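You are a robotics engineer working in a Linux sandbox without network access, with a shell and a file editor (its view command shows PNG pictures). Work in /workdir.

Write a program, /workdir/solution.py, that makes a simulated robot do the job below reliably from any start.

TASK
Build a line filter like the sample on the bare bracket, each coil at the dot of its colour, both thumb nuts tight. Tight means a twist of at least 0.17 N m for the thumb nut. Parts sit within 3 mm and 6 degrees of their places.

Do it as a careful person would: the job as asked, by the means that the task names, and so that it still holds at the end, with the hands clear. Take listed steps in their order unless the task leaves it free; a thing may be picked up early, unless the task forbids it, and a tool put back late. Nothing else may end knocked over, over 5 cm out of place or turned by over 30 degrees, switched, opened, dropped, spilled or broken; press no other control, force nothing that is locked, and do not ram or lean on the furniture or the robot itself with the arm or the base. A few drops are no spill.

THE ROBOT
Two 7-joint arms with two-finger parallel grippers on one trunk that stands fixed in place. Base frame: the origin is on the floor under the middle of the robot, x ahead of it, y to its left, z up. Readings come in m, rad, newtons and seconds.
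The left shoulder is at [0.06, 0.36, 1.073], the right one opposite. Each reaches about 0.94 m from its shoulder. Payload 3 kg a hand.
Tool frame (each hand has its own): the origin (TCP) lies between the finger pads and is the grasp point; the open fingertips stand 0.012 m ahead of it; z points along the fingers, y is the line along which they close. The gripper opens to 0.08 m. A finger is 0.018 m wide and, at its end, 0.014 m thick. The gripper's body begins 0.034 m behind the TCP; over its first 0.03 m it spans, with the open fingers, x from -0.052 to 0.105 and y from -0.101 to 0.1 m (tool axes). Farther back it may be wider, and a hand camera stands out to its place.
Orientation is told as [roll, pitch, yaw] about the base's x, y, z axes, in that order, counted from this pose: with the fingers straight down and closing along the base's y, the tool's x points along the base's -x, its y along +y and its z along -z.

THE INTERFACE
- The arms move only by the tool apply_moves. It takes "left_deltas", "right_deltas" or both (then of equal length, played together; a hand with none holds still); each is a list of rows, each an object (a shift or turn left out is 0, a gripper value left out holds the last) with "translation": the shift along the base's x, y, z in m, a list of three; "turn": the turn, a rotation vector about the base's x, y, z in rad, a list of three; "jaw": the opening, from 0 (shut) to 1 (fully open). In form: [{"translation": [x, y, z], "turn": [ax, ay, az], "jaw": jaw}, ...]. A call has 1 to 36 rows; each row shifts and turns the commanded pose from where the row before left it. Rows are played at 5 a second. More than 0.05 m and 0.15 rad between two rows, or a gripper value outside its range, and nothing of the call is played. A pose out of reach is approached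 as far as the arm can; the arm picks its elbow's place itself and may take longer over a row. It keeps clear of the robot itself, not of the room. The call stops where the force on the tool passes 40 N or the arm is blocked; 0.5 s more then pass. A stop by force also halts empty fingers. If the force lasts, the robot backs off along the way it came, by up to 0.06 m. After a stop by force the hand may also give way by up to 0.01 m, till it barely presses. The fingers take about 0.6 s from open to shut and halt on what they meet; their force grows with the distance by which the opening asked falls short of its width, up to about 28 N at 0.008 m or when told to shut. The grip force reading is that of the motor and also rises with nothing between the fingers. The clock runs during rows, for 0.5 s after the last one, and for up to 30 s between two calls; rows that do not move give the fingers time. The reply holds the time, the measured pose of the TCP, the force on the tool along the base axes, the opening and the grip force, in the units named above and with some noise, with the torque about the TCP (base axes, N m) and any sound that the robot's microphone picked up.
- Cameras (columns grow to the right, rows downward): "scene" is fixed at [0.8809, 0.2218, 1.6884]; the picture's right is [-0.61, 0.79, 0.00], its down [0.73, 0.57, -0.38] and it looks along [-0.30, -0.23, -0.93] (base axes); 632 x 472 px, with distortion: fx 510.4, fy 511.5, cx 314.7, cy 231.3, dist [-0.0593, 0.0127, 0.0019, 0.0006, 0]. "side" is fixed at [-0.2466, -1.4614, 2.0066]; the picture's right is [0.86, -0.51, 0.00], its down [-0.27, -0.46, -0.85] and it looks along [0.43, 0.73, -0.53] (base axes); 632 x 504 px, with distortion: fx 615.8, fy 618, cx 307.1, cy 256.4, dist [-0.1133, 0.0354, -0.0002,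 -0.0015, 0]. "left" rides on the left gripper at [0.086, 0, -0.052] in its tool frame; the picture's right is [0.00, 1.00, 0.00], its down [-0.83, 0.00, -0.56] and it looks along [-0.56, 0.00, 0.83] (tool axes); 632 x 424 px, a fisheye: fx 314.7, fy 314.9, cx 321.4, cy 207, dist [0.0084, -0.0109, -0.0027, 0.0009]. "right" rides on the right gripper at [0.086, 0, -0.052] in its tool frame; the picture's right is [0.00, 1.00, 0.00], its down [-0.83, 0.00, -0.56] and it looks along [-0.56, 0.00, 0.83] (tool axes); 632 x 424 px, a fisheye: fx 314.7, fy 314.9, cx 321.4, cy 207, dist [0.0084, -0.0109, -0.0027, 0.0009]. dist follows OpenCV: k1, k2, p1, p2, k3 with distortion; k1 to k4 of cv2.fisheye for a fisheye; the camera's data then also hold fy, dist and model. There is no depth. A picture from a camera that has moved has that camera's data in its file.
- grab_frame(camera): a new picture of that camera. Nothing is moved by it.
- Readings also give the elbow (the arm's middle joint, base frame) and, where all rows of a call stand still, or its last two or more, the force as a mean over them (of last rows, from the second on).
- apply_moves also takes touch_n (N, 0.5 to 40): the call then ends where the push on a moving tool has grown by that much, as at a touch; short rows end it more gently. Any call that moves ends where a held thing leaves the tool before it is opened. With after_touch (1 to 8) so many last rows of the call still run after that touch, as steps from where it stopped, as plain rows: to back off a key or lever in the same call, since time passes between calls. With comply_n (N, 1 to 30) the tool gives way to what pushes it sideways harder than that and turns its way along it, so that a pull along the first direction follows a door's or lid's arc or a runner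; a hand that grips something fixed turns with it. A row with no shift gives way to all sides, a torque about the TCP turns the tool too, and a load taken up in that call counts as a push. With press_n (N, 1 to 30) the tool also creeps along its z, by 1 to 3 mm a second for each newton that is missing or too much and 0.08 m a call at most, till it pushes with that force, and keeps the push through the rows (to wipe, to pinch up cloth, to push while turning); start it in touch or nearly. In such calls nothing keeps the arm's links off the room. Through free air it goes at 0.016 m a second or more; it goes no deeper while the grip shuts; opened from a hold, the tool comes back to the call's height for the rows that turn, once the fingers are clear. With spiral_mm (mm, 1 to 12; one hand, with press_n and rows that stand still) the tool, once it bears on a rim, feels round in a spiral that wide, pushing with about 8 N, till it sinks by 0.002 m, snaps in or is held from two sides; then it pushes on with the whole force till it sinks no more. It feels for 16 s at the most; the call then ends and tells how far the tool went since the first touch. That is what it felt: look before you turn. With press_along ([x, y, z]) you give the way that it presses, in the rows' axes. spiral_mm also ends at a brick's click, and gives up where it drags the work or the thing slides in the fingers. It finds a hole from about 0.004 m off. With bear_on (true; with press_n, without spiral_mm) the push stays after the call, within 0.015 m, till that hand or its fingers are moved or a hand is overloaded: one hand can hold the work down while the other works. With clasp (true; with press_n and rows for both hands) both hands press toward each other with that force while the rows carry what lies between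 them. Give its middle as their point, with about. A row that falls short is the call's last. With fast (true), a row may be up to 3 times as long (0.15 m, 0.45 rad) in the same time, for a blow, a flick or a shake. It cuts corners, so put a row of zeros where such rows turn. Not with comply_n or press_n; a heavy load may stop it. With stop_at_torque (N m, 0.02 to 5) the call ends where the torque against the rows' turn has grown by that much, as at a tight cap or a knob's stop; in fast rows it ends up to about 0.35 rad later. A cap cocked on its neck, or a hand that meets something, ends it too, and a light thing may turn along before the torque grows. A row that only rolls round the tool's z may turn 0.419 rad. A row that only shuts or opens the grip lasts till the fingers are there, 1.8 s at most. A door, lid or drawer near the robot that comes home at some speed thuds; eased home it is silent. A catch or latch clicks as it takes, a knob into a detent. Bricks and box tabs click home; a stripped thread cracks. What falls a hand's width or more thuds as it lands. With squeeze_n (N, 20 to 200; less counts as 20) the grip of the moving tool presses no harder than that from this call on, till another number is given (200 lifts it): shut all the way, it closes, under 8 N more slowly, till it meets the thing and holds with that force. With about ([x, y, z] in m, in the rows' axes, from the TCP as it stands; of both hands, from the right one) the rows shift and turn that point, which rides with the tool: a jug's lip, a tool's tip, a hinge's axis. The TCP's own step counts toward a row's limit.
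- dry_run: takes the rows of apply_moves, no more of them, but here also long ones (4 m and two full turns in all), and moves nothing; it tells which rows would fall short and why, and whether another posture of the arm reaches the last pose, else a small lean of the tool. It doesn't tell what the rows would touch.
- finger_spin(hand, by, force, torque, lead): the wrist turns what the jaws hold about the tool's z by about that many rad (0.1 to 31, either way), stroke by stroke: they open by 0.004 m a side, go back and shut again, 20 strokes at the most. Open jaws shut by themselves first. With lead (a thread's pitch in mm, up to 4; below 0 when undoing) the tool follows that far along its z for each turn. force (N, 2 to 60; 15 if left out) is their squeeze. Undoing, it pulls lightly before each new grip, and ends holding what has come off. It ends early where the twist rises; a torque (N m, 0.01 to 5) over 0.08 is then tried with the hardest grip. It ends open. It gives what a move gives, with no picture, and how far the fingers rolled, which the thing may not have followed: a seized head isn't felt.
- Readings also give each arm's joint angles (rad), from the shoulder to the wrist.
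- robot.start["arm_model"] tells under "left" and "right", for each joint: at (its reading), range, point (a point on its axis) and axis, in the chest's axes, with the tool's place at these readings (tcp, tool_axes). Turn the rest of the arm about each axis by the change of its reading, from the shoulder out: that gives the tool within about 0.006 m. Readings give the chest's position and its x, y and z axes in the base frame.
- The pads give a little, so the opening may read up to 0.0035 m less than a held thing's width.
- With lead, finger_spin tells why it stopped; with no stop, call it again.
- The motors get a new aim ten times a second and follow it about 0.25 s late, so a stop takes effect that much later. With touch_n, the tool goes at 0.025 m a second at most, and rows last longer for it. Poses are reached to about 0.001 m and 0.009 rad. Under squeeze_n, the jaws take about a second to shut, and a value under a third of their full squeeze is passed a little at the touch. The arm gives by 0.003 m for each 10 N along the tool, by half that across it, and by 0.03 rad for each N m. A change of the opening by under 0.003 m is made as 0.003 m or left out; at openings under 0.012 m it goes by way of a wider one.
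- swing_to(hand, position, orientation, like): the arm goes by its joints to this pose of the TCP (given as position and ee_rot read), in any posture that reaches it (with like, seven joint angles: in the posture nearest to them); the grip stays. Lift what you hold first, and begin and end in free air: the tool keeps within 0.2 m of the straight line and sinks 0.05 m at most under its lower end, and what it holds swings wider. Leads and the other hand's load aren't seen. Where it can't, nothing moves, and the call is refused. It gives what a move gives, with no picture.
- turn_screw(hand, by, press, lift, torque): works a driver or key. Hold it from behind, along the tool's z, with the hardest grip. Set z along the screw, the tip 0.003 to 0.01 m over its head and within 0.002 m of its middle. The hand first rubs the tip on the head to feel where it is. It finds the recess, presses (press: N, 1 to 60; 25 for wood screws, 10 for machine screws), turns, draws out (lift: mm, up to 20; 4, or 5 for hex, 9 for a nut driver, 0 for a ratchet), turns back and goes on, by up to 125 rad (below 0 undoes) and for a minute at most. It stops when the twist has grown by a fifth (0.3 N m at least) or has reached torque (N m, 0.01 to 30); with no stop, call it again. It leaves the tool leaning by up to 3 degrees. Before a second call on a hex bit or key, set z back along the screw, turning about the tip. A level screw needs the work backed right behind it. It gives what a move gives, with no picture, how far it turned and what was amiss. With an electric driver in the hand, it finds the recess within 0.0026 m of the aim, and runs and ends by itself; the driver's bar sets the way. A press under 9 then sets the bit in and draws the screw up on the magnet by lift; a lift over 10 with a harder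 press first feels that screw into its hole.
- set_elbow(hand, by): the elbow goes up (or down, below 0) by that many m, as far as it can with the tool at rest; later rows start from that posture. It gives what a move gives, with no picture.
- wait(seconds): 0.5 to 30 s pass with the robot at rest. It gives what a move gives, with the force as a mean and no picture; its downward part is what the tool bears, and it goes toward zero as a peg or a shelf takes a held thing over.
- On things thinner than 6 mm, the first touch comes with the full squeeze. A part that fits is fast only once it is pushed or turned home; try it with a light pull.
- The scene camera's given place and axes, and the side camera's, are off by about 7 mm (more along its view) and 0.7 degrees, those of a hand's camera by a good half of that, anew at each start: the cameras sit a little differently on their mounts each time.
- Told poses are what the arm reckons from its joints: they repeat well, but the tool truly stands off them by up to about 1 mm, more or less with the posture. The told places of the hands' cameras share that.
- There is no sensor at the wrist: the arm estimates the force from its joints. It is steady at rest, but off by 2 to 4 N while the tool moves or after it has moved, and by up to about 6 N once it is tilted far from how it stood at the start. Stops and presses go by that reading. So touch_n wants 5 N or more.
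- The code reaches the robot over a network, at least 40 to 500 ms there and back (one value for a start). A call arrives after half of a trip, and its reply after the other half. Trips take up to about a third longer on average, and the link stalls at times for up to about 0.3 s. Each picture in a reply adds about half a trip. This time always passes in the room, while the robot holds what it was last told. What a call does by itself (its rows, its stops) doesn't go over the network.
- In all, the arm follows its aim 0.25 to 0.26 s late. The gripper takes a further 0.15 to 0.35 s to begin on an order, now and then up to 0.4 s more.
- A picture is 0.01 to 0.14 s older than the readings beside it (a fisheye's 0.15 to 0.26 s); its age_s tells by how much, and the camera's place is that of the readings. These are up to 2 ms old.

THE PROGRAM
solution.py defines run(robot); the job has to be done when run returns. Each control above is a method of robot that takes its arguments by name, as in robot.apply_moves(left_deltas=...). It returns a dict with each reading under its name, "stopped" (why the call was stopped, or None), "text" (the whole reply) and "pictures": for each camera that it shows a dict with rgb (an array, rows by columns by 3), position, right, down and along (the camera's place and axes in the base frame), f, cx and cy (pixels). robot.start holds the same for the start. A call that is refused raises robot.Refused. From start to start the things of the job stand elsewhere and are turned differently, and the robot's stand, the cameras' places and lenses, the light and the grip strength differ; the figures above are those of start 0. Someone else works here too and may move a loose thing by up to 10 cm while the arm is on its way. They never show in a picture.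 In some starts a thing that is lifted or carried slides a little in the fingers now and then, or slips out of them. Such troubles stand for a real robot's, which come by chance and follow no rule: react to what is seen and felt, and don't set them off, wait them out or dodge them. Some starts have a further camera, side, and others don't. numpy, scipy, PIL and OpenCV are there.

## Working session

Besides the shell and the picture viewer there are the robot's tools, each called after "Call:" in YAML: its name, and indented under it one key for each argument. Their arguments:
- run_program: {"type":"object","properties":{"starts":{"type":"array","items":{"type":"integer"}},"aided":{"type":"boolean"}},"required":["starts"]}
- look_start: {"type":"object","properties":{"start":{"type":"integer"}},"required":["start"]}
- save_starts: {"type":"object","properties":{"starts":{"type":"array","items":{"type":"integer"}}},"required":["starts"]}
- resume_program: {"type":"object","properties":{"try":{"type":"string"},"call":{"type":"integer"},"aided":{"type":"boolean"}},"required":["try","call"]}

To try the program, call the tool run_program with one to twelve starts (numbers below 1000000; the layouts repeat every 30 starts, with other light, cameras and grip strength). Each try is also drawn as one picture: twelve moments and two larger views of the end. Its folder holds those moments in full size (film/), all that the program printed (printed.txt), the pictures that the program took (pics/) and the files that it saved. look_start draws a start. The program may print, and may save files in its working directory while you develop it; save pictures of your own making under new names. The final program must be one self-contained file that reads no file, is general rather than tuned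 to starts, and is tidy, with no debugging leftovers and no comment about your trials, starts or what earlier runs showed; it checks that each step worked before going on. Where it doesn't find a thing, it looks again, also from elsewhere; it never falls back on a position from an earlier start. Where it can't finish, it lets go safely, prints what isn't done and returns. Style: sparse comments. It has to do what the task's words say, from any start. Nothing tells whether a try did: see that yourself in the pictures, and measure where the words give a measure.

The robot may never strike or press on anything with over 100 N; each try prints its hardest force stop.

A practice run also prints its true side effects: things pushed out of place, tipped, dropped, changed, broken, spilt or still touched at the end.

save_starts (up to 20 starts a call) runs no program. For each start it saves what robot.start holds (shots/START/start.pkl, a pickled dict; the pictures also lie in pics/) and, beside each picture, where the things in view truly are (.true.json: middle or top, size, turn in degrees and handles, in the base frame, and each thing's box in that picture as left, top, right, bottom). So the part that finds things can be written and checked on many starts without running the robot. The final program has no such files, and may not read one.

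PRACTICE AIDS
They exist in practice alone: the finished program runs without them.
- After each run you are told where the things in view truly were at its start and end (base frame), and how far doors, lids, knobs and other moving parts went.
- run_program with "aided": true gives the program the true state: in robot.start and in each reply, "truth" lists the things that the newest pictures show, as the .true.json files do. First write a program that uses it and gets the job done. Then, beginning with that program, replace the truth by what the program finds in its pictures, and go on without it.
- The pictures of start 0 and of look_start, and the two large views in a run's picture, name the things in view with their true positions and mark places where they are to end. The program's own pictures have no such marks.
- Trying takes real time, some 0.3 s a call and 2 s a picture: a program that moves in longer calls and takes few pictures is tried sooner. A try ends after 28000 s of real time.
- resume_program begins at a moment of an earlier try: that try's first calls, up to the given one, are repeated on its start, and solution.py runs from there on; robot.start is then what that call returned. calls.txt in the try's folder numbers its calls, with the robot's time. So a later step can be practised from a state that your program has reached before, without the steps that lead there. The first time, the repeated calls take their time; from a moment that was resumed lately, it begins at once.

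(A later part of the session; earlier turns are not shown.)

```bash
cd /workdir/dev; cat src/40_hand.py src/50_plan.py
```

```text
# ---------------------------------------------------------------- the hands

OPEN = 0.08
ARM_LENGTH = 0.719


def box_skin(*spans):
    """Points on the faces of a box given by its three spans in mm."""
    grid = np.stack(np.meshgrid(*[np.linspace(a, b, int((b - a) / 6) + 2) for a, b in spans]), -1).reshape(-1, 3)
    return np.unique(grid[((grid == grid.min(0)) | (grid == grid.max(0))).any(1)], axis=0) * MM


PAD = box_skin((-9, 9), (0, 14), (-7, 12))
SHANK = np.vstack([box_skin((-10.5, 10.5), (6, 21), (-16, -7)), box_skin((-10.5, 10.5), (6, 27), (-36, -16))])
HOUSING = np.vstack([box_skin((-24, 24), (-102, 102), (-70, -34)), box_skin((-53, -47), (-19, 19), (-85, -45)),
                     box_skin((101, 107), (-18, 18), (-85, -49)), box_skin((-55, 55), (-55, 55), (-135, -105)),
                     *[box_skin((x, x), (-y, y), (z, z)) for end in ((-53, 19, -45), (107, 18, -49))
                       for x, y, z in np.linspace((24 * np.sign(end[0]), 102, -34), end, abs(end[0]) // 7)]])
FOREARM = np.array([(x, y, -70 * np.sqrt(1 - (y / 110) ** 2 - (min(x, 0) / 110) ** 2))
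                    for x in range(-48, 200, 8) for y in range(-96, 97, 8)]) * MM


def pads(gap):
    return np.vstack([(PAD + gap / 2 * Y) * [1, k, 1] for k in (-1, 1)])


def gripper(T, gap):
    """Points on the gripper, all but the pads lowered by a margin."""
    shanks = [(SHANK + gap / 2 * Y) * [1, k, 1] for k in (-1, 1)]
    return np.vstack([apply(T, pads(gap)), apply(T, np.vstack([*shanks, HOUSING])) - 2.5 * MM * Z])


class Hand:
    def __init__(self, robot, side):
        self.robot, self.side = robot, side
        self.sign = 1 if side == 'left' else -1
        self.shoulder = np.add(robot.start['chest position'], robot.start['arm_model'][side]['point'][0])
        self.rest = pose([0.42, 0.5 * self.sign, 1.0], DOWN)
        self.mount, self.bench, self.calibrated = np.zeros(6), BENCH, False
        self.aim = None
        self.load = self.held = None
        self.read(robot.start)

    def read(self, reply):
        turn = Rotation.from_euler('xyz', reply[self.side + '_ee_rot']).as_matrix() @ DOWN
        self.T = pose(reply[self.side + '_position'], turn)
        self.gap = reply[self.side + '_finger_gap']
        self.twist = reply[self.side + '_moment'][2]
        if self.aim is None or reply['stopped'] or not self.is_at(self.aim, 2.5 * MM, 0.02):
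            self.aim = self.T
        return reply

    def is_at(self, T, near=3 * MM, angle=0.03):
        return norm(self.T[:3, 3] - T[:3, 3]) < near and norm(rotvec(self.T @ inv(T))) < angle

    def wrist_middle(self, T):
        """The heading at which the last joint stands in the middle of its range."""
        reach = T[:3, 3] - 0.207 * T[:3, 2] - self.shoulder
        return np.arctan2(reach[1], reach[0]) - self.sign * np.pi / 4

    def wrist(self, T):
        """Where the forearm ends."""
        point = T[:3, 3] - 0.207 * T[:3, 2]
        inward = np.cross(T[:3, 2], np.cross(self.shoulder - point, T[:3, 2]))
        return point + 0.088 * inward / norm(inward)

    def spare(self, T):
        """How much arm length (m) and wrist turn (rad) is left over at this pose."""
        return (ARM_LENGTH - norm(self.wrist(T) - self.shoulder),
                2.86 - abs(wrap(heading_and_lean(T)[0] - self.wrist_middle(T))))

    def reaches(self, T):
        length, turn = self.spare(T)
        outward = (T[:2, 3] - self.shoulder[:2]) / norm(T[:2, 3] - self.shoulder[:2])
        return length > 4 * MM and turn > 0.25 and T[:2, 2] @ outward > -0.3

    def hull(self, T, gap):
        """Points on the gripper and under the forearm."""
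        wrist = self.wrist(T)
        along = (self.shoulder - wrist) / norm(self.shoulder - wrist)
        return np.vstack([gripper(T, gap), wrist + FOREARM @ [along, np.cross(Z, along), Z] - 2.5 * MM * Z])

    def between(self, start, end, stride=0.04):
        """Poses from start to end that turn the wrist the way its range allows."""
        (h0, lean0), (h1, lean1) = heading_and_lean(start), heading_and_lean(end)
        if abs(wrap(h1 - h0)) < 0.2:
            h1 = h0 + wrap(h1 - h0)
        else:
            h0, h1 = (m + wrap(h - m) for h, m in ((h0, self.wrist_middle(start)), (h1, self.wrist_middle(end))))
        way = end[:3, 3] - start[:3, 3]
        count = int(max(norm(way) / stride, (abs(h1 - h0) + norm(lean1 - lean0)) / 0.14)) + 1
        return [pose(start[:3, 3] + t * way, tool_axes(h0 + t * (h1 - h0), lean0 + t * (lean1 - lean0)))
                for t in np.arange(1, count + 1) / count]

    def play(self, rows, **options):
        """Plays the rows; returns why they were stopped, or None."""
        for first in range(0, len(rows), 36):
            reply = self.robot.apply_moves(**{self.side + '_deltas': rows[first:first + 36]}, **options)
            if reply['stopped']:
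                break
        self.read(reply)
        if self.load:
            self.load.last = self.T[:3, 3]
        if self.load and (self.gap < 6 * MM or 'left the tool' in (reply['stopped'] or '')):
            lost, self.load = self.load, None
            raise Trouble(f'the {lost.name} slipped out of the fingers')
        return reply['stopped']

    def move(self, *stations, stride=0.04, jaw=None, **options):
        poses = [T for a, b in zip([self.aim, *stations], stations) for T in self.between(a, b, stride)]
        rows = [{'translation': (b - a)[:3, 3].tolist(), 'turn': rotvec(b @ inv(a)).tolist()}
                for a, b in zip([self.aim, *poses], poses)]
        if jaw is not None:
            rows[0]['jaw'] = min(jaw / OPEN, 1.0)
        self.aim = poses[-1]
        return self.play(rows, **options)

    def go(self, *stations, **options):
        stopped = self.move(*stations, **options)
        if not stopped and not self.is_at(stations[-1]):
            stopped = self.move(stations[-1], stride=0.01)
        if stopped or not self.is_at(stations[-1], 5 * MM, 0.05):
            raise Trouble(f'the {self.side} hand did not get through')

    def ease(self, T, stride=5 * MM):
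        """Goes gently to T, where nothing should be in the way."""
        for _ in range(2):
            self.move(T, stride=stride, touch_n=9)
            if self.is_at(T):
                return
        raise Trouble(f'something is in the way of the {self.side} hand')

    def set_jaw(self, gap):
        self.play([{'jaw': min(gap / OPEN, 1.0)}])

    def settle(self, T, points, near):
        """Nudges the hand until points that ride with it (tool frame) lie level within near of where T has them."""
        for attempt in range(6):
            errors = apply(T, points) - apply(self.T, points)
            if norm(errors[:, :2], axis=1).max() < near * (1 + attempt / 5):
                break
            turn = rotvec(T @ inv(self.T))
            turn *= 0.7 * (abs(turn) > [0.007, 0.007, 0.003])
            shift = 0.7 * errors.mean(0) - np.cross(turn, self.T[:3, :3] @ np.mean(points, 0))
            aim = pose(self.aim[:3, 3] + shift, Rotation.from_rotvec(turn).as_matrix() @ self.aim[:3, :3])
            self.move(shifted(aim, 2 * MM * Z), aim)

    def look(self):
        self.read(self.robot.wait(seconds=0.5))
        picture = self.robot.grab_frame(camera=self.side)['pictures'][self.side]
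        return View(picture, self.T[:3, 3], self.gap, self.mount)


def camera_on(target, distance, heading, pitch):
    """The tool pose that has the target in the middle of the picture."""
    camera = pose(turn=tool_axes(heading, pitch * np.array([-np.sin(heading), np.cos(heading), 0]))) @ CAMERA
    return pose(np.array(target) - distance * camera[:3, 2], camera[:3, :3]) @ inv(CAMERA)


# ---------------------------------------------------------------- choosing how to move a thing

Grip = namedtuple('Grip', 'cost hand tool width take opening')
Transfer = namedtuple('Transfer', 'cost grip goal tipped', defaults=(np.inf, None, None, None))
Drag = namedtuple('Drag', 'cost hand start gap way', defaults=(np.inf, None, None, None, None))
LEANS = np.arange(-55, 56, 5) * DEG
TIPS = np.arange(0, 76, 5) * DEG
TILTS = np.array([0, 2, 4, 8, 12, 16, 20]) * DEG
PAD_FACE = np.array([(x, 0, z) for x in range(-8, 9, 2) for z in range(-6, 12, 2)]) * MM


class Room:
    """How high things stand on the bench, with their outlines widened by a tight, a fair and a wide margin."""
    CORNER, STEP, CELLS = np.array([0.4, -0.6]), 1.5 * MM, np.array([480, 880])

    def __init__(self, clouds):
        points = np.vstack([np.zeros((0, 3)), *clouds])
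        heights = np.full(self.CELLS, BENCH, np.float32)
        np.maximum.at(heights, self.cell(points), points[:, 2])
        self.heights = np.dstack([cv2.dilate(heights, cv2.getStructuringElement(cv2.MORPH_ELLIPSE, (n, n)))
                                  for n in (5, 11, 19)])

    def cell(self, points):
        return tuple(np.rint((points[:, :2] - self.CORNER) / self.STEP).astype(int).clip(0, self.CELLS - 1).T)

    def gaps(self, points):
        """How far each point could sink, for each of the three margins."""
        return points[:, 2:] - self.heights[self.cell(points)]

    def headroom(self, points):
        return self.gaps(points).min(0)

    def cost(self, hand, T, gap):
        """How cramped or stretched the hand is at T; infinite where it does not fit."""
        if lean_of(T) > 1.1 or not (hand.reaches(T) and hand.reaches(shifted(T, 0.04 * Z))):
            return np.inf
        tight, fair, wide = self.headroom(hand.hull(T, gap)) < 0.9 * MM
        length, turn = hand.spare(T)
        return np.inf if tight else fair + 0.4 * wide + max(0, 1 - length / 0.03) + max(0, 1 - turn / 0.8)


def release(grip):
    return min(grip.width + 7 * MM, OPEN)


def lifted_clear(tool, gap):
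    return shifted(tool, max(0, BENCH + 1.3 * MM - apply(tool, pads(gap))[:, 2].min()) * Z)


def grips_on(thing, T, hands, leans):
    """The grips that suit a thing lying as at T, wherever that is."""
    grips, itself = [], Room([thing.cloud(T)])
    for (point, axis, width), side, lean in itertools.product(thing.grips, (1, -1), leans):
        closing = side * T[:3, :3] @ axis
        if abs(closing[2]) > 0.2:
            continue
        tool = pose(apply(T, point), tool_axes(np.arctan2(-closing[0], closing[1]), lean * closing))
        tool, opening = lifted_clear(tool, width), min(width + 12 * MM, OPEN)
        contact = min(thing.shape.contains(apply(inv(T) @ tool, PAD_FACE + k * (width / 2 - 1.5 * MM) * Y)).mean()
                      for k in (-1, 1))
        lever = norm((tool[:3, 3] - apply(T, thing.middle))[:2])
        if contact > 0.1 and itself.headroom(gripper(tool, opening))[0] > 0:
            cost = abs(lean) / 0.2 + lever / 0.03 + 4 * max(0, 0.4 - contact)
            grips += [Grip(cost, hand, inv(T) @ tool, width, inv(T) @ tool, opening) for hand in hands]
    return grips


def stretched(grip, T, top):
    """The grip with the hand nearer its shoulder: tilted, or wide open so that the far finger rakes the thing in."""
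    tool = T @ grip.tool
    inward = tool[:3, 1] * np.sign(tool[:3, 1] @ (grip.hand.shoulder - tool[:3, 3]))
    for tilt, rake in sorted(itertools.product(TILTS, (0, 1)), key=lambda way: way[0] / 0.06 + 1.5 * way[1]):
        needed = min(grip.width + 12 * MM + 0.04 * tilt, OPEN)
        opening = OPEN if rake else needed
        take = pose(tool[:3, 3] + (opening - needed) / 2 * inward,
                    Rotation.from_rotvec(tilt * np.cross(Z, inward)).as_matrix() @ tool[:3, :3])
        take = lifted_clear(take, opening)
        far_tip = apply(take, pads(opening)).reshape(2, -1, 3)[..., 2].min(1).max()
        if far_tip < top - 3.5 * MM and not (rake and top > BENCH + 0.03):
            yield grip._replace(cost=grip.cost + tilt / 0.06 + 1.5 * rake, take=inv(T) @ take, opening=opening)


def usable(grips, T, room, top=None):
    """Those of the grips that can take their thing from pose T, best first."""
    found = []
    for grip in grips:
        near = top and grip.hand.spare(T @ grip.tool)[0] > -0.06
        for way in stretched(grip, T, top) if near else [grip]:
            cost = room.cost(way.hand, T @ way.take, way.opening)
            if np.isfinite(cost):
                found.append(way._replace(cost=way.cost + cost))
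                break
    return sorted(found, key=lambda grip: grip.cost)


def best_transfer(grips, goals, room, limit=np.inf, steepest=1.1):
    """The best way, if any costs less than limit, to set a thing down at one of the goals."""
    best = Transfer(limit)
    for grip in grips:
        if grip.cost >= best.cost:
            break
        for goal in goals:
            tool = goal @ grip.tool
            if lean_of(tool) < steepest:
                cost = grip.cost + lean_of(tool) / 0.4 + room.cost(grip.hand, tool, release(grip))
                if cost < best.cost:
                    best = Transfer(cost, grip, goal)
    return best if best.grip else Transfer()


def stands_free(thing, T, room, margin=2):
    return room.headroom(thing.cloud(T))[margin] > -3 * MM


def best_grips(thing, hands, room, leans=LEANS):
    return usable(grips_on(thing, thing.T, hands, leans), thing.T, room, thing.cloud()[:, 2].max())


def onward_grips(thing, T, goals, hands, room):
    """The upright grips that take a thing lying as at T to one of its goals, with the cost of that."""
    ways = [best_transfer([grip], goals, room, steepest=0.3) for grip in grips_on(thing, T, hands, [0])]
    return [way.grip._replace(cost=way.cost) for way in ways if way.grip]


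def ways_down(thing, grips, rest):
    """How the grips can let go of a thing on a bare bench so that it comes to lie as in rest, best first."""
    ways = []
    for grip, S in itertools.product(grips, thing.twins[:1] if thing.spins(rest) else thing.twins):
        tool = rest @ S @ grip.tool
        for tip in TIPS[TIPS > lean_of(tool) - 1.05] if abs(tool[2, 1]) < 0.2 else ():
            tipped = thing.tipped(rest @ S, -tip * np.sign(tool[2, 0]) * tool[:3, 1])
            if tipped is None:
                break
            lift = max(0, 1.2 * MM - gripper(tipped @ grip.tool, release(grip))[:, 2].min())
            if lift < 3 * MM:
                cost = grip.cost + lean_of(tipped @ grip.tool) / 0.4 + tip / 0.12 + lift / (3 * MM)
                ways.append(Transfer(cost, grip, rest @ S, shifted(tipped, lift * Z)))
                break
    return sorted(ways, key=lambda way: way.cost)


def best_layover(thing, ways, onward, rest, spots, room):
    """The best of the ways, and a free spot, to set a thing down ready for one of the onward grips."""
    best = Transfer()
    for tried, spot in enumerate(spots if ways and onward else ()):
        far = norm(spot[:2] - thing.T[:2, 3]) / 0.2
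        if best.cost < ways[0].cost + min(grip.cost for grip in onward) + far + tried / 8:
            break
        for P in [pose(spot, yaw * DEG * Z) for yaw in range(0, 360, 24)]:
            for second in usable(onward, P @ rest, room)[:1] if stands_free(thing, P @ rest, room) else ():
                for cost, grip, goal, tipped in ways[:120]:
                    cost += second.cost + far
                    if cost < best.cost:
                        cost += room.cost(grip.hand, P @ tipped @ grip.tool, release(grip))
                    if cost < best.cost:
                        best = Transfer(cost, grip, P @ goal, P @ tipped)
    return best


def best_drag(thing, hands, room):
    """The best way to slide a flat thing nearer under a fingertip, to where it can be gripped."""
    best, grips = Drag(), grips_on(thing, thing.T, hands, LEANS[7:-7:2])
    top = np.r_[apply(thing.T, thing.middle)[:2], thing.cloud()[:, 2].max()]
    for hand in hands if top[2] < BENCH + 0.016 else ():
        out, starts = np.arctan2(*(top - hand.shoulder)[1::-1]), []
        styles = [(OPEN, lean, heading) for lean in (0, 2, 4, 6, 7) for heading in (75, 90, 105, 255, 270, 285)]
        styles += [(0, lean, heading) for lean in range(10, 41, 5) for heading in range(0, 360, 30)]
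        for (gap, lean, heading), along in itertools.product(styles, (0, -0.025, 0.025, -0.05, 0.05)):
            T = pose(turn=tool_axes(out + heading * DEG, lean * DEG * np.array([np.sin(out), -np.cos(out), 0])))
            tips = apply(T, pads(gap))
            if gap:
                tips = tips[tips[:, :2] @ [np.cos(out), np.sin(out)] > 0]
            T = shifted(T, top + along * thing.T[:3, 0] - tips[tips[:, 2] < tips[:, 2].min() + 0.3 * MM].mean(0))
            if abs(along) < thing.shape.skin[:, 0].max() - 8 * MM:
                starts.append((room.cost(hand, T, gap) + abs(along) / 0.025, T, gap))
        starts = sorted((start for start in starts if np.isfinite(start[0])), key=lambda start: start[0])[:20]
        for aside, length in itertools.product((0, -0.5, 0.5, -1, 1), (0.02, 0.04, 0.06, 0.09)) if starts else ():
            way = -length * np.array([np.cos(out + aside), np.sin(out + aside), 0])
            steps = np.linspace(0, way, 5)[1:]
            if all(stands_free(thing, shifted(thing.T, step), room, 0) for step in steps):
                for grip in usable(grips, shifted(thing.T, way), room, top[2])[:1]:
                    for cost, T, gap in starts:
                        cost += grip.cost + length / 0.06
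                        if cost < best.cost:
                            cost += max(room.cost(hand, shifted(T, step), gap) for step in steps)
                            best = min(best, Drag(cost, hand, T, gap, way), key=lambda drag: drag.cost)
    return best
```

```bash
cd /workdir/dev; cat src/60_job.py
```

```text
# ---------------------------------------------------------------- the job

ORDER = ('core', 'red coil', 'green coil', 'yoke', 'strap', 'first nut', 'second nut')
SURVEY = [(0, 0.3, 0.32, 0.72), (0, -0.3, 0.36, 0.72), (-1.4, 0.55, 0.3, 0.7), (1.4, 0.55, 0.3, 0.7)]
SURVEY_LINES = [(0.29, -0.08), (0.17, 0.04), (0.41, -0.19)]
PECKS = [np.vstack([[0, 0], ring(radius, corners=count)]) * MM for radius, count in ((0, 1), (0.5, 4), (1, 8))]
LOAD_SHIFTS = [(0, [0, 0, 0, 0, 0, 0], 0), (0, [0, 0, MM, 0, 0.2, 0], 0.03), (0, [0, MM, MM, 0.2, 0, 0], 0.04),
               (5 * MM, [MM, 0, 6 * MM, 0, 0, 0], 0.04), (0, [8 * MM, 0, MM, 0, 0, 0], 0.05),
               (4 * MM, [4 * MM, 0, 7 * MM, 0, 0.25, 0], 0.08)]
PITCH = 0.8
NUT_GRIP = 14.5 * MM
TIGHT = 0.17
Fit = namedtuple('Fit', 'merit score count T')


class Job:
    def __init__(self, robot):
        self.robot = robot
        self.hands = [Hand(robot, 'left'), Hand(robot, 'right')]
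        self.things = make_things()
        self.bracket, self.core = self.things['bracket'], self.things['core']
        self.built = []
        self.red_side = 0
        self.bare = False
        self.doubts, self.bad_spots, self.bad_grips = [], [], []

    def others(self, *but):
        return [(t.shape, t.T) for t in self.things.values() if t.T is not None and t not in but]

    def room(self, *but):
        return Room([apply(T, shape.skin) for shape, T in self.others(*but)])

    def seats(self, thing):
        """The thing's places in the bracket's frame."""
        if thing.round:
            taken = [apply(inv(self.bracket.T), t.T[:3, 3])[0] for t in self.built if t.round and t is not thing]
            spots = [(x, 89) for x in (-STUD_X, STUD_X) if all(x * other < 0 for other in taken)]
        else:
            spots = [{'core': (0, SEAT_Z), 'yoke': (0, 72), 'strap': (0, 80), 'red coil': (self.red_side * LEG_X, 30),
                      'green coil': (-self.red_side * LEG_X, 30)}[thing.name]]
        return [pose([x * MM, 0, z * MM]) for x, z in spots]

    def goals(self, thing):
        on_core = 'coil' in thing.name and self.core in self.built
        base = self.bracket.T
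        if on_core:
            base = pose(self.core.T[:3, 3] - SEAT_Z * MM * Z, (yaw_of(base) + wrap(yaw_of(self.core.T) - yaw_of(base), np.pi)) * Z)
        return [base @ seat @ S for seat in self.seats(thing) for S in thing.twins]

    def in_place(self, thing, height=2.5 * MM):
        for goal in self.goals(thing):
            off = apply(thing.T, thing.middle) - apply(goal, thing.middle)
            if norm(off[:2]) < 2.5 * MM and abs(off[2]) < height and norm(rotvec(thing.T @ inv(goal))) < (5 + 4 * thing.round) * DEG:
                return True
        return False

    # ------------------------------------------------------------ moving about

    def clear_height(self, hand, T, gap, room):
        """The lowest height at which the hand and its load pass safely at T."""
        points = hand.hull(T, gap)
        if hand.load:
            points = np.vstack([points, hand.load.cloud(T @ hand.held)])
        loose = [t.cloud()[:, 2].max() for t in self.things.values() if t.grips and t.T is not None and t not in self.built]
        floor = min(max([BENCH + 0.03, *loose]), BENCH + 0.062)
        return T[2, 3] + 0.012 - min(room.headroom(points)[2], points[:, 2].min() - floor)

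    def travel(self, hand, T, jaw=None):
        """Takes the hand to T, low over the bench but over everything on it."""
        for other in self.hands:
            if other is not hand and T is not hand.rest:
                self.park(other)
        stride = 0.025 if hand.load else 0.04
        room, way = self.room(), [hand.aim, *hand.between(hand.aim, T, stride)]
        gap = max(hand.gap, jaw or 0)
        need = maximum_filter1d([self.clear_height(hand, P, gap, room) for P in way], 3)
        need = np.maximum(need, [P[2, 3] for P in way])
        need = np.minimum(np.maximum.accumulate(need), np.maximum.accumulate(need[::-1])[::-1])
        way = [shifted(P, (z - P[2, 3]) * Z) for P, z in zip(way, need)]
        hand.go(*way, way[-1], stride=1.1 * stride, jaw=jaw)
        if not hand.is_at(T):
            hand.ease(T)

    def park(self, hand):
        if not hand.is_at(hand.rest, 0.02, 0.2):
            self.travel(hand, hand.rest)

    # ------------------------------------------------------------ looking

    def survey(self, hand, y):
        views = []
        for heading, pitch, distance, x in SURVEY:
            hand.move(camera_on([x, y, BENCH], distance, heading, pitch), jaw=OPEN)
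            views.append(hand.look())
        hand.go(hand.rest)
        if not hand.calibrated:
            portrait = copy.copy(views[0])
            portrait.rgb, portrait.fields = np.median([view.rgb for view in views], 0).astype(np.uint8), {}
            hand.mount, hand.bench, hand.calibrated = calibrate(views, portrait, (0.7, y))
        return views

    def take_stock(self):
        """Looks over the bench, again from elsewhere while anything is missing or unsure."""
        groups = []
        for lines in SURVEY_LINES:
            groups += [self.survey(hand, y) for hand, y in zip(self.hands, lines)]
            overview = Overview(groups)
            self.bare |= overview.bare()
            if self.locate(overview) and all(hand.calibrated for hand in self.hands):
                break
        if self.bracket.T is None or not self.red_side:
            raise Trouble('the bracket with its two dots is not to be seen')

    def locate(self, overview):
        """Brings the poses of the loose things up to date; tells whether all are sure."""
        def judge(thing, T):
            merit, T = overview.confirm(thing, T, self.others(thing))
            return merit - 0.12 * sum(thing.lies_alike(T, doubt) for shape, doubt in self.doubts if shape is thing.shape), T

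        loose = [t for t in self.things.values() if t not in self.built]
        before = self.bracket.T
        found = {t: (0, None) if t.T is None else judge(t, t.T) for t in loose}
        for thing in loose:
            thing.T = found[thing][1] if found[thing][0] > 0.45 else None
        for upright in (True, False):
            for thing in [t for t in loose if t.T is None or t.last is not None]:
                room = self.room(*self.built) if thing is self.bracket else self.room(thing)
                fits = [judge(thing, T) for T in self.guesses(thing, overview, room, upright)]
                found[thing] = max([found[thing], *fits], key=lambda fit: fit[0])
                if found[thing][0] > (0.5 if upright else 0.38):
                    thing.T = found[thing][1]
        for thing in (self.things['sample'], self.bracket):
            if thing.T is not None and not (thing is self.bracket and self.built):
                ways = [(overview.dot_contrast(T, self.others(thing)), T) for T in (thing.T, thing.T @ pose(turn=np.pi * Z))]
                contrast, thing.T = max(ways, key=lambda way: abs(way[0]))
                if thing is self.bracket:
                    self.red_side = np.sign(contrast) * (abs(contrast) > 0.2)
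        if self.built and self.bracket.T is None:
            self.bracket.T = before
            return False
        if self.built:
            if abs(wrap(yaw_of(self.bracket.T) - yaw_of(before))) > np.pi / 2:
                self.bracket.T = self.bracket.T @ pose(turn=np.pi * Z)
            for thing in self.built:
                thing.T = self.bracket.T @ inv(before) @ thing.T
        return self.red_side != 0 and all(found[t][0] > 0.42 for t in loose)

    def guesses(self, thing, overview, room, upright):
        """Poses worth checking for a thing: upright on the bench, or else on its side or on the bracket."""
        rests = thing.rests[:1] if upright else thing.rests[1:]
        poses = []
        for rest in rests:
            period = 0.01 if thing.spins(rest) else np.pi * (1 if rest[2, 2] > 0.9 else 2)
            near = [T for T in overview.candidates(thing.shape, rest, period, 30)
                    if (room.gaps(thing.cloud(T))[:, 0] < -3 * MM).mean() < 0.35]
            poses += near[:5 if thing.grips else 2]
        if thing.grips and not upright and self.bracket.T is not None:
            poses += [shifted(self.bracket.T @ seat, lift * Z) for seat in self.seats(thing)
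                      for lift in ((0, 2.5 * MM, 5 * MM) if thing.round else (0,))]
        return poses

    def fit_near(self, view, thing, start, hand, spans, rise=0):
        """Fits a thing within one of the spans (mm) of start; returns its edges' support and count, and the pose."""
        others = self.others(thing) + ([(hand.load.shape, view.tool @ hand.held)] if hand.load else [])
        drop = hand.bench - thing.cloud(start)[:, 2].min()
        start = shifted(start, drop * Z) if abs(drop) < 4 * MM else start
        frame, fits = thing.frame(start), []
        for span in np.multiply(spans, MM):
            turn = 0 if thing.spins(start) else span / thing.radius
            T = search([view], thing.shape, start, frame, [span, span, rise, 0, 0, turn], others)
            T = refine([view], thing.shape, T, frame, [2 * MM, 2 * MM, 0.35 * MM + rise / 2, 1e-4, 1e-4, 0.03], others)
            score, count = edge_score([view], thing.shape, T, others)
            moved = norm((thing.cloud(T) - thing.cloud(start))[:, :2], axis=1).mean()
            fits.append((score * (count >= 25) - 0.025 * max(0, moved / MM - 1), score, count, T))
        return Fit(*max(fits, key=lambda fit: fit[0]))

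    def refit(self, view, thing, hand, spans, least, rise=0):
        """Corrects the pose of a thing; tells whether the picture bears it out."""
        fit = self.fit_near(view, thing, thing.T, hand, spans, rise)
        if fit.merit < least:
            return False
        change = fit.T @ inv(thing.T)
        for part in [thing, *self.built] if thing is self.bracket else [thing]:
            part.T = change @ part.T
        return True

    def other_way_up(self, view, thing, hand):
        """Whether the picture shows the thing turned over rather than as it is taken to lie."""
        over = thing.T @ pose(thing.middle) @ pose(turn=np.pi * X) @ pose(-thing.middle)
        if abs(thing.uprightness(over) - thing.uprightness(thing.T)) < 1:
            return False
        same, other = (self.fit_near(view, thing, T, hand, (2, 5)) for T in (thing.T, over))
        return (other.score - 0.25) * other.count > 1.1 * (same.score - 0.25) * same.count

    def refit_load(self, view, hand):
        """Measures how the load sits in the fingers, where it may have slid or turned."""
        shape, T, others = hand.load.shape, view.tool @ hand.held, self.others()
        fits, scores = [], []
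        for sunk, span, doubt in LOAD_SHIFTS:
            guess = search([view], shape, shifted(T, -sunk * Z), view.tool, span, others)
            fits.append(refine([view], shape, guess, view.tool, [MM, 0.5 * MM, MM, 0.01, 0.02, 0.01], others))
            scores.append(edge_score([view], shape, fits[-1], others)[0] - doubt)
        if max(scores) < 0.4:
            raise Trouble(f'it is not clear how the {hand.load.name} sits in the fingers')
        hand.held = inv(view.tool) @ fits[np.argmax(scores)]

    def look_at_bracket(self, hand, T):
        """Measures the bracket, and the load, from beside the tool pose T."""
        room = self.room()
        poses = [shifted(T, (T[:3, :3] @ offset) * [1, 1, 0]) for offset in
                 np.array([(-30, 40, 0), (-30, -40, 0), (0, 45, 0), (0, -45, 0), (-30, 0, 0), (0, 0, 0)]) * MM]
        height = self.clear_height(hand, T, hand.gap, room)
        poses = [shifted(P, (max(height, self.clear_height(hand, P, hand.gap, room)) - P[2, 3]) * Z) for P in poses]
        for P in [P for P in poses if hand.reaches(P)][:2]:
            self.travel(hand, P)
            view = hand.look()
            if hand.load:
                self.refit_load(view, hand)
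            if self.refit(view, self.bracket, hand, (2, 6), 0.36):
                return view
        raise Trouble('the bracket is not where it was')

    def look_at(self, thing, hand, tool, jaw):
        """Measures a loose thing from over the tool pose."""
        self.travel(hand, shifted(tool, 0.05 * Z), jaw)
        view = hand.look()
        if not self.refit(view, thing, hand, (2, 5, 12), 0.3) or self.other_way_up(view, thing, hand):
            self.doubts.append((thing.shape, thing.T))
            raise Trouble(f'the {thing.name} does not lie where and how it was taken to')

    # ------------------------------------------------------------ picking and setting down

    def pick(self, thing, grip):
        hand = grip.hand
        self.look_at(thing, hand, thing.T @ grip.take, grip.opening)
        take = thing.T @ grip.take
        self.bad_grips.append((hand, take))
        hand.ease(shifted(take, 0.05 * Z))
        hand.ease(shifted(take, 0.018 * Z))
        hand.ease(take, 4 * MM)
        hand.set_jaw(0)
        if not -3.6 * MM < hand.gap - grip.width < 1.5 * MM:
            raise Trouble(f'the fingers got no good hold on the {thing.name}')
        self.bad_grips.pop()
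        hand.load, hand.held = thing, inv(grip.tool)
        hand.held[:3, 3] += (inv(hand.T) @ thing.T @ grip.tool)[:3, 3] * [1, 0, 1]
        thing.T = None
        hand.go(shifted(take, 0.015 * Z), stride=5 * MM)

    def let_go(self, hand, T):
        """Opens the fingers on a load that rests at T."""
        hand.load.T, hand.load = T, None
        hand.set_jaw(hand.gap + (7 if hand.gap > 25 * MM else 9) * MM)

    def free_spots(self, thing, T, room):
        """Spots of bare bench with space for the thing, the nearest to T first."""
        grid = level_grid(Overview.CORNER, Overview.SIZE, CELL, BENCH)
        space = distance_transform_edt(self.bare) * CELL
        spots = grid[::14, ::14][space[::14, ::14] > 0.6 * thing.radius + 0.015]
        spots = [spot for spot in spots[room.gaps(spots)[:, 2] > -MM] if spot[0] < 0.86
                 and all(norm(spot[:2] - bad[:2]) > 0.05 for bad in self.bad_spots)]
        return sorted(spots, key=lambda spot: norm(spot[:2] - T[:2, 3]))

    def set_down(self, hand, goal, tipped, slack=8 * MM):
        """Lowers the load to the bench in the tipped pose, from where it comes to lie as at goal."""
        tool = tipped @ inv(hand.held)
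        self.bad_spots.append(apply(goal, hand.load.middle))
        self.travel(hand, shifted(tool, 0.03 * Z))
        hand.move(shifted(tool, -2 * MM * Z), stride=2.5 * MM, touch_n=7)
        if hand.T[2, 3] > tool[2, 3] + slack:
            raise Trouble(f'the {hand.load.name} touched down too early')
        self.bad_spots.pop()
        self.let_go(hand, goal)
        hand.go(shifted(hand.aim, 0.03 * Z), stride=0.01)

    def relay(self, thing, way):
        self.pick(thing, way.grip)
        self.set_down(way.grip.hand, way.goal, way.tipped)

    def put_aside(self, hand):
        """Sets the load down on the nearest free spot, level if that can be done."""
        thing, room = hand.load, self.room()
        now = hand.T @ hand.held
        up = now[:3, abs(now[2, :3]).argmax()]
        level = pose(turn=Rotation.align_vectors([Z], [up * np.sign(up[2])])[0].as_matrix()) @ now
        hanging = pose(turn=tool_axes(heading_and_lean(hand.T)[0])) @ hand.held
        for turned in (level, hanging):
            for spot, yaw in itertools.product(self.free_spots(thing, now, room), (0, 0.8, -0.8, 1.6, -1.6)):
                goal = thing.laid(pose(turn=yaw * Z) @ turned, spot)
                tool = lifted_clear(goal @ inv(hand.held), hand.gap)
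                if stands_free(thing, goal, room) and room.cost(hand, tool, hand.gap + 0.01) < 2:
                    return self.set_down(hand, goal, tool @ hand.held, np.inf)
        raise Trouble(f'there is no free spot for the {thing.name}')

    def drag(self, thing, drag):
        hand, start = drag.hand, inv(thing.T) @ drag.start
        self.look_at(thing, hand, drag.start, drag.gap)
        hand.ease(shifted(thing.T @ start, 0.05 * Z))
        hand.ease(shifted(thing.T @ start, 4 * MM * Z))
        hand.move(shifted(hand.aim, -7 * MM * Z), stride=MM, touch_n=6)
        hand.move(shifted(hand.aim, -1.5 * MM * Z))
        hand.move(shifted(hand.aim, drag.way), stride=4 * MM)
        thing.T = shifted(thing.T, drag.way)
        hand.go(shifted(hand.aim, 0.02 * Z), stride=0.01)

    # ------------------------------------------------------------ mounting

    def feel_in(self, hand, seat, entry, pecks):
        """Taps about the expected spot until the load sinks past its entry; tells whether it did."""
        depth = min(2.5 * MM, entry - 2 * MM)
        span = hand.load.shape.skin[:, 0].max() * 0.8
        points = apply(hand.held, [-span * X, span * X])
        hand.go(shifted(seat, (hand.aim[2, 3] - seat[2, 3]) * Z), stride=0.015)
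        touched = hand.move(shifted(seat, (entry + 2.5 * MM) * Z), stride=5 * MM, touch_n=8)
        if touched and hand.T[2, 3] > seat[2, 3] + entry + 5 * MM:
            return False
        for offset in pecks:
            above = shifted(seat, [*offset, entry + 2.5 * MM])
            hand.move(above)
            hand.settle(above, points, 0.25 * MM)
            hand.move(shifted(hand.aim, -(depth + 4 * MM) * Z), stride=1.5 * MM, touch_n=6)
            if hand.T[2, 3] < seat[2, 3] + entry - depth + 0.5 * MM:
                return True
        return False

    def lower(self, hand, z):
        """Lowers the load until it rests; tells whether that is at height z."""
        for _ in range(3):
            hand.move(shifted(hand.aim, (z - hand.aim[2, 3] - MM) * Z), stride=2 * MM, touch_n=10)
            if hand.T[2, 3] < z + 2 * MM:
                return True
            hand.go(shifted(hand.T, 2 * MM * Z))
        return False

    def mount(self, hand, goal):
        """Puts the load in its place."""
        thing = hand.load
        entry = {'core': 4.6, 'coil': 42, 'yoke': 0, 'strap': 13.4, 'nut': 10.4}[thing.name.split()[-1]] * MM
        for pecks in PECKS:
            view = self.look_at_bracket(hand, goal @ inv(hand.held))
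            if 'coil' in thing.name:
                self.refit(view, self.core, hand, (1, 2), 0.35)
            goal = min(self.goals(thing), key=lambda T: norm(rotvec(T @ inv(goal))) + 20 * norm((T - goal)[:3, 3]))
            seat = goal @ inv(hand.held)
            if self.room().headroom(hand.hull(seat, hand.gap + 7 * MM))[0] < -3 * MM or hand.spare(seat)[0] < 0:
                raise Trouble(f'the {thing.name} sits too askew in the fingers')
            if self.feel_in(hand, seat, entry, pecks) and self.lower(hand, seat[2, 3] + 5.5 * MM * thing.round):
                break
        else:
            raise Trouble(f'the {thing.name} does not go into its place')
        self.let_go(hand, shifted(goal, 5.2 * MM * thing.round * Z))
        if thing.round:
            return self.screw_down(thing, hand)
        hand.go(shifted(hand.aim, 0.03 * Z), stride=0.01)
        self.built.append(thing)
        try:
            view = self.look_at_bracket(hand, hand.aim)
        finally:
            self.built.pop()
        if not (self.refit(view, thing, hand, (1.5, 3), 0.25) and self.in_place(thing)):
            raise Trouble(f'the {thing.name} is not seen in its place')
        self.built.append(thing)

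    def centre_on(self, nut, hand):
        """Sets the open jaws round a nut on its stud; returns how far that has yet to go down."""
        if not self.refit(hand.look(), nut, hand, (3,), 0.36, rise=3 * MM):
            raise Trouble(f'the {nut.name} is not seen on its stud')
        T = pose(nut.T[:3, 3] + NUT_GRIP * Z, tool_axes(heading_and_lean(hand.aim)[0]))
        hand.move(T)
        hand.settle(T, [0 * Z], 0.4 * MM)
        return nut.T[2, 3] - self.goals(nut)[0][2, 3]

    def twist(self, hand):
        """Turns the nut on with the hardest grip, but not so far as to turn the bracket; returns the twist taken."""
        def turn():
            hand.move(pose(hand.aim[:3, 3], Rotation.from_rotvec(-0.075 * Z).as_matrix() @ hand.aim[:3, :3]))
            return hand.twist

        idle = np.mean([turn() for _ in range(7)])
        hand.set_jaw(0)
        loaded, most = [turn(), turn()], 0
        while len(loaded) < 14 and most < 1.55 * TIGHT:
            loaded.append(turn())
            most = max(most, np.mean(loaded[-3:]) - idle)
        hand.set_jaw(34 * MM)
        return most

    def screw_down(self, nut, hand):
        self.centre_on(nut, hand)
        for _ in range(5):
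            reply = hand.read(self.robot.finger_spin(hand=hand.side, by=31, lead=PITCH, torque=0.25))
            nut.T = shifted(nut.T, -reply['fingers rolled'] / (2 * np.pi) * PITCH * MM * Z)
            if self.centre_on(nut, hand) < 1.5 * MM and reply['stopped']:
                break
        else:
            raise Trouble(f'the {nut.name} does not run down')
        for _ in range(4):
            hand.go(pose(hand.aim[:3, 3], tool_axes(hand.wrist_middle(hand.aim) + 0.8)))
            self.centre_on(nut, hand)
            if self.twist(hand) > 1.4 * TIGHT:
                break
        else:
            raise Trouble(f'the {nut.name} is not tight')
        hand.go(shifted(hand.aim, 0.03 * Z), stride=0.01)
        self.built.append(nut)

    def return_to(self, nut):
        """Takes up the work on a nut that sits on its stud."""
        room = self.room(nut)
        grips = usable(grips_on(nut, nut.T, self.hands, [0]), nut.T, room)
        if not grips:
            raise Trouble(f'no hand reaches the {nut.name}')
        hand, take = grips[0].hand, nut.T @ grips[0].take
        self.look_at(nut, hand, take, grips[0].opening)
        hand.ease(nut.T @ grips[0].take)
        self.screw_down(nut, hand)

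    # ------------------------------------------------------------ deciding

    def grips_for(self, thing, room, leans=LEANS):
        """The grips for a thing as it lies, with those like one that failed put back."""
        def failures(grip):
            take = thing.T @ grip.take
            return sum(hand is grip.hand and norm((T - take)[:3, 3]) < 0.015 and norm(rotvec(T @ inv(take))) < 0.3
                       for hand, T in self.bad_grips)

        grips = [grip._replace(cost=grip.cost + 2 * failures(grip)) for grip in best_grips(thing, self.hands, room, leans)]
        return sorted(grips, key=lambda grip: grip.cost)

    def layover(self, thing, grips, room):
        """The best way to set a thing down handier: upright, or else ready to be turned further."""
        spots, better = self.free_spots(thing, thing.T, room), []
        for rest in sorted(thing.rests, key=thing.uprightness, reverse=True):
            T = shifted(rest, [0.7, 0, BENCH])
            if thing.uprightness(rest) < thing.uprightness(thing.T) - 0.6:
                break
            elif better:
                leaning = grips_on(thing, T, self.hands, LEANS)
                onward = [way.grip._replace(cost=way.cost) for goal in better for way in ways_down(thing, leaning, goal)[:24]]
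            else:
                onward = onward_grips(thing, T, self.goals(thing), self.hands, room)
            best = best_layover(thing, ways_down(thing, grips, rest), onward, rest, spots[:60], room)
            if best.grip:
                return best
            better += [rest] * bool(onward)
        return Transfer()

    def fetch_ahead(self, thing):
        """Moves a part that the growing filter would put out of reach; tells whether it did."""
        earlier = [self.things[name] for name in ORDER[:ORDER.index(thing.name)] if self.things[name] not in self.built]
        later = Room([apply(T, shape.skin) for shape, T in self.others(thing, *earlier)]
                     + [t.cloud(self.goals(t)[0]) for t in earlier if not t.round])
        then = np.inf
        for leans in ([0], LEANS):
            then = min([then, *[grip.cost for grip in self.grips_for(thing, later, leans)]])
            if then < 5:
                return False
        grips = self.grips_for(thing, self.room(thing))
        if not grips or grips[0].cost > then - 1.5:
            return False
        both = Room([apply(T, shape.skin) for shape, T in self.others(thing)]
                    + [t.cloud(self.goals(t)[0]) for t in earlier if not t.round])
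        way = self.layover(thing, grips, both)
        if way.grip:
            self.relay(thing, way)
        return way.grip is not None

    def advance(self, thing):
        """Mounts the thing, or brings it to where and how it can be mounted from."""
        if thing.T is None:
            raise Trouble(f'the {thing.name} is not to be found')
        if thing.round and self.in_place(thing, 7 * MM):
            return self.return_to(thing)
        if self.in_place(thing):
            return self.built.append(thing)
        room, goals = self.room(thing), self.goals(thing)
        for leans in ([0], LEANS):
            grips = self.grips_for(thing, room, leans)
            direct = best_transfer(grips, goals, room, steepest=0.02 if thing.round else 0.3)
            if direct.cost < 2.5:
                break
        layover = self.layover(thing, grips, room) if direct.cost > 3 else Transfer()
        if layover.cost + 1 < direct.cost:
            self.relay(thing, layover)
        elif direct.grip:
            self.pick(thing, direct.grip)
            self.mount(direct.grip.hand, direct.goal)
        else:
            drag = best_drag(thing, self.hands, room)
            if not drag.hand:
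                self.doubts.append((thing.shape, thing.T))
                raise Trouble(f'no hand can get at the {thing.name}')
            self.drag(thing, drag)

    def stand_back(self):
        """Sets down what the hands hold and parks them."""
        for hand in self.hands:
            hand.read(self.robot.wait(seconds=0.5))
            if hand.load and hand.gap > 6 * MM:
                self.put_aside(hand)
            elif not hand.is_at(hand.rest, 0.02, 0.2):
                hand.load = None
                hand.set_jaw(hand.gap + 8 * MM)
        for hand in self.hands:
            self.park(hand)

    def build(self):
        stale, troubles, moves = True, 0, 0
        while len(self.built) < len(ORDER) and troubles < 12 and moves < 40:
            try:
                if stale:
                    if troubles:
                        self.stand_back()
                    self.take_stock()
                    stale, moves = False, moves + 1
                waiting = [self.things[name] for name in ORDER if self.things[name] not in self.built]
                if not any(self.fetch_ahead(t) for t in waiting[1:] if t.T is not None):
                    self.advance(waiting[0])
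                moves += 1
            except (Trouble, self.robot.Refused) as trouble:
                print(f'{trouble}; looking again')
                stale, troubles = True, troubles + 1


def run(robot):
    job = Job(robot)
    job.build()
    try:
        job.stand_back()
    except (Trouble, robot.Refused) as trouble:
        print(f'The hands could not be parked: {trouble}')
    missing = [name for name in ORDER if job.things[name] not in job.built]
    print('Not mounted: ' + ', '.join(missing) if missing else 'The filter is built and both nuts are tight.')
```

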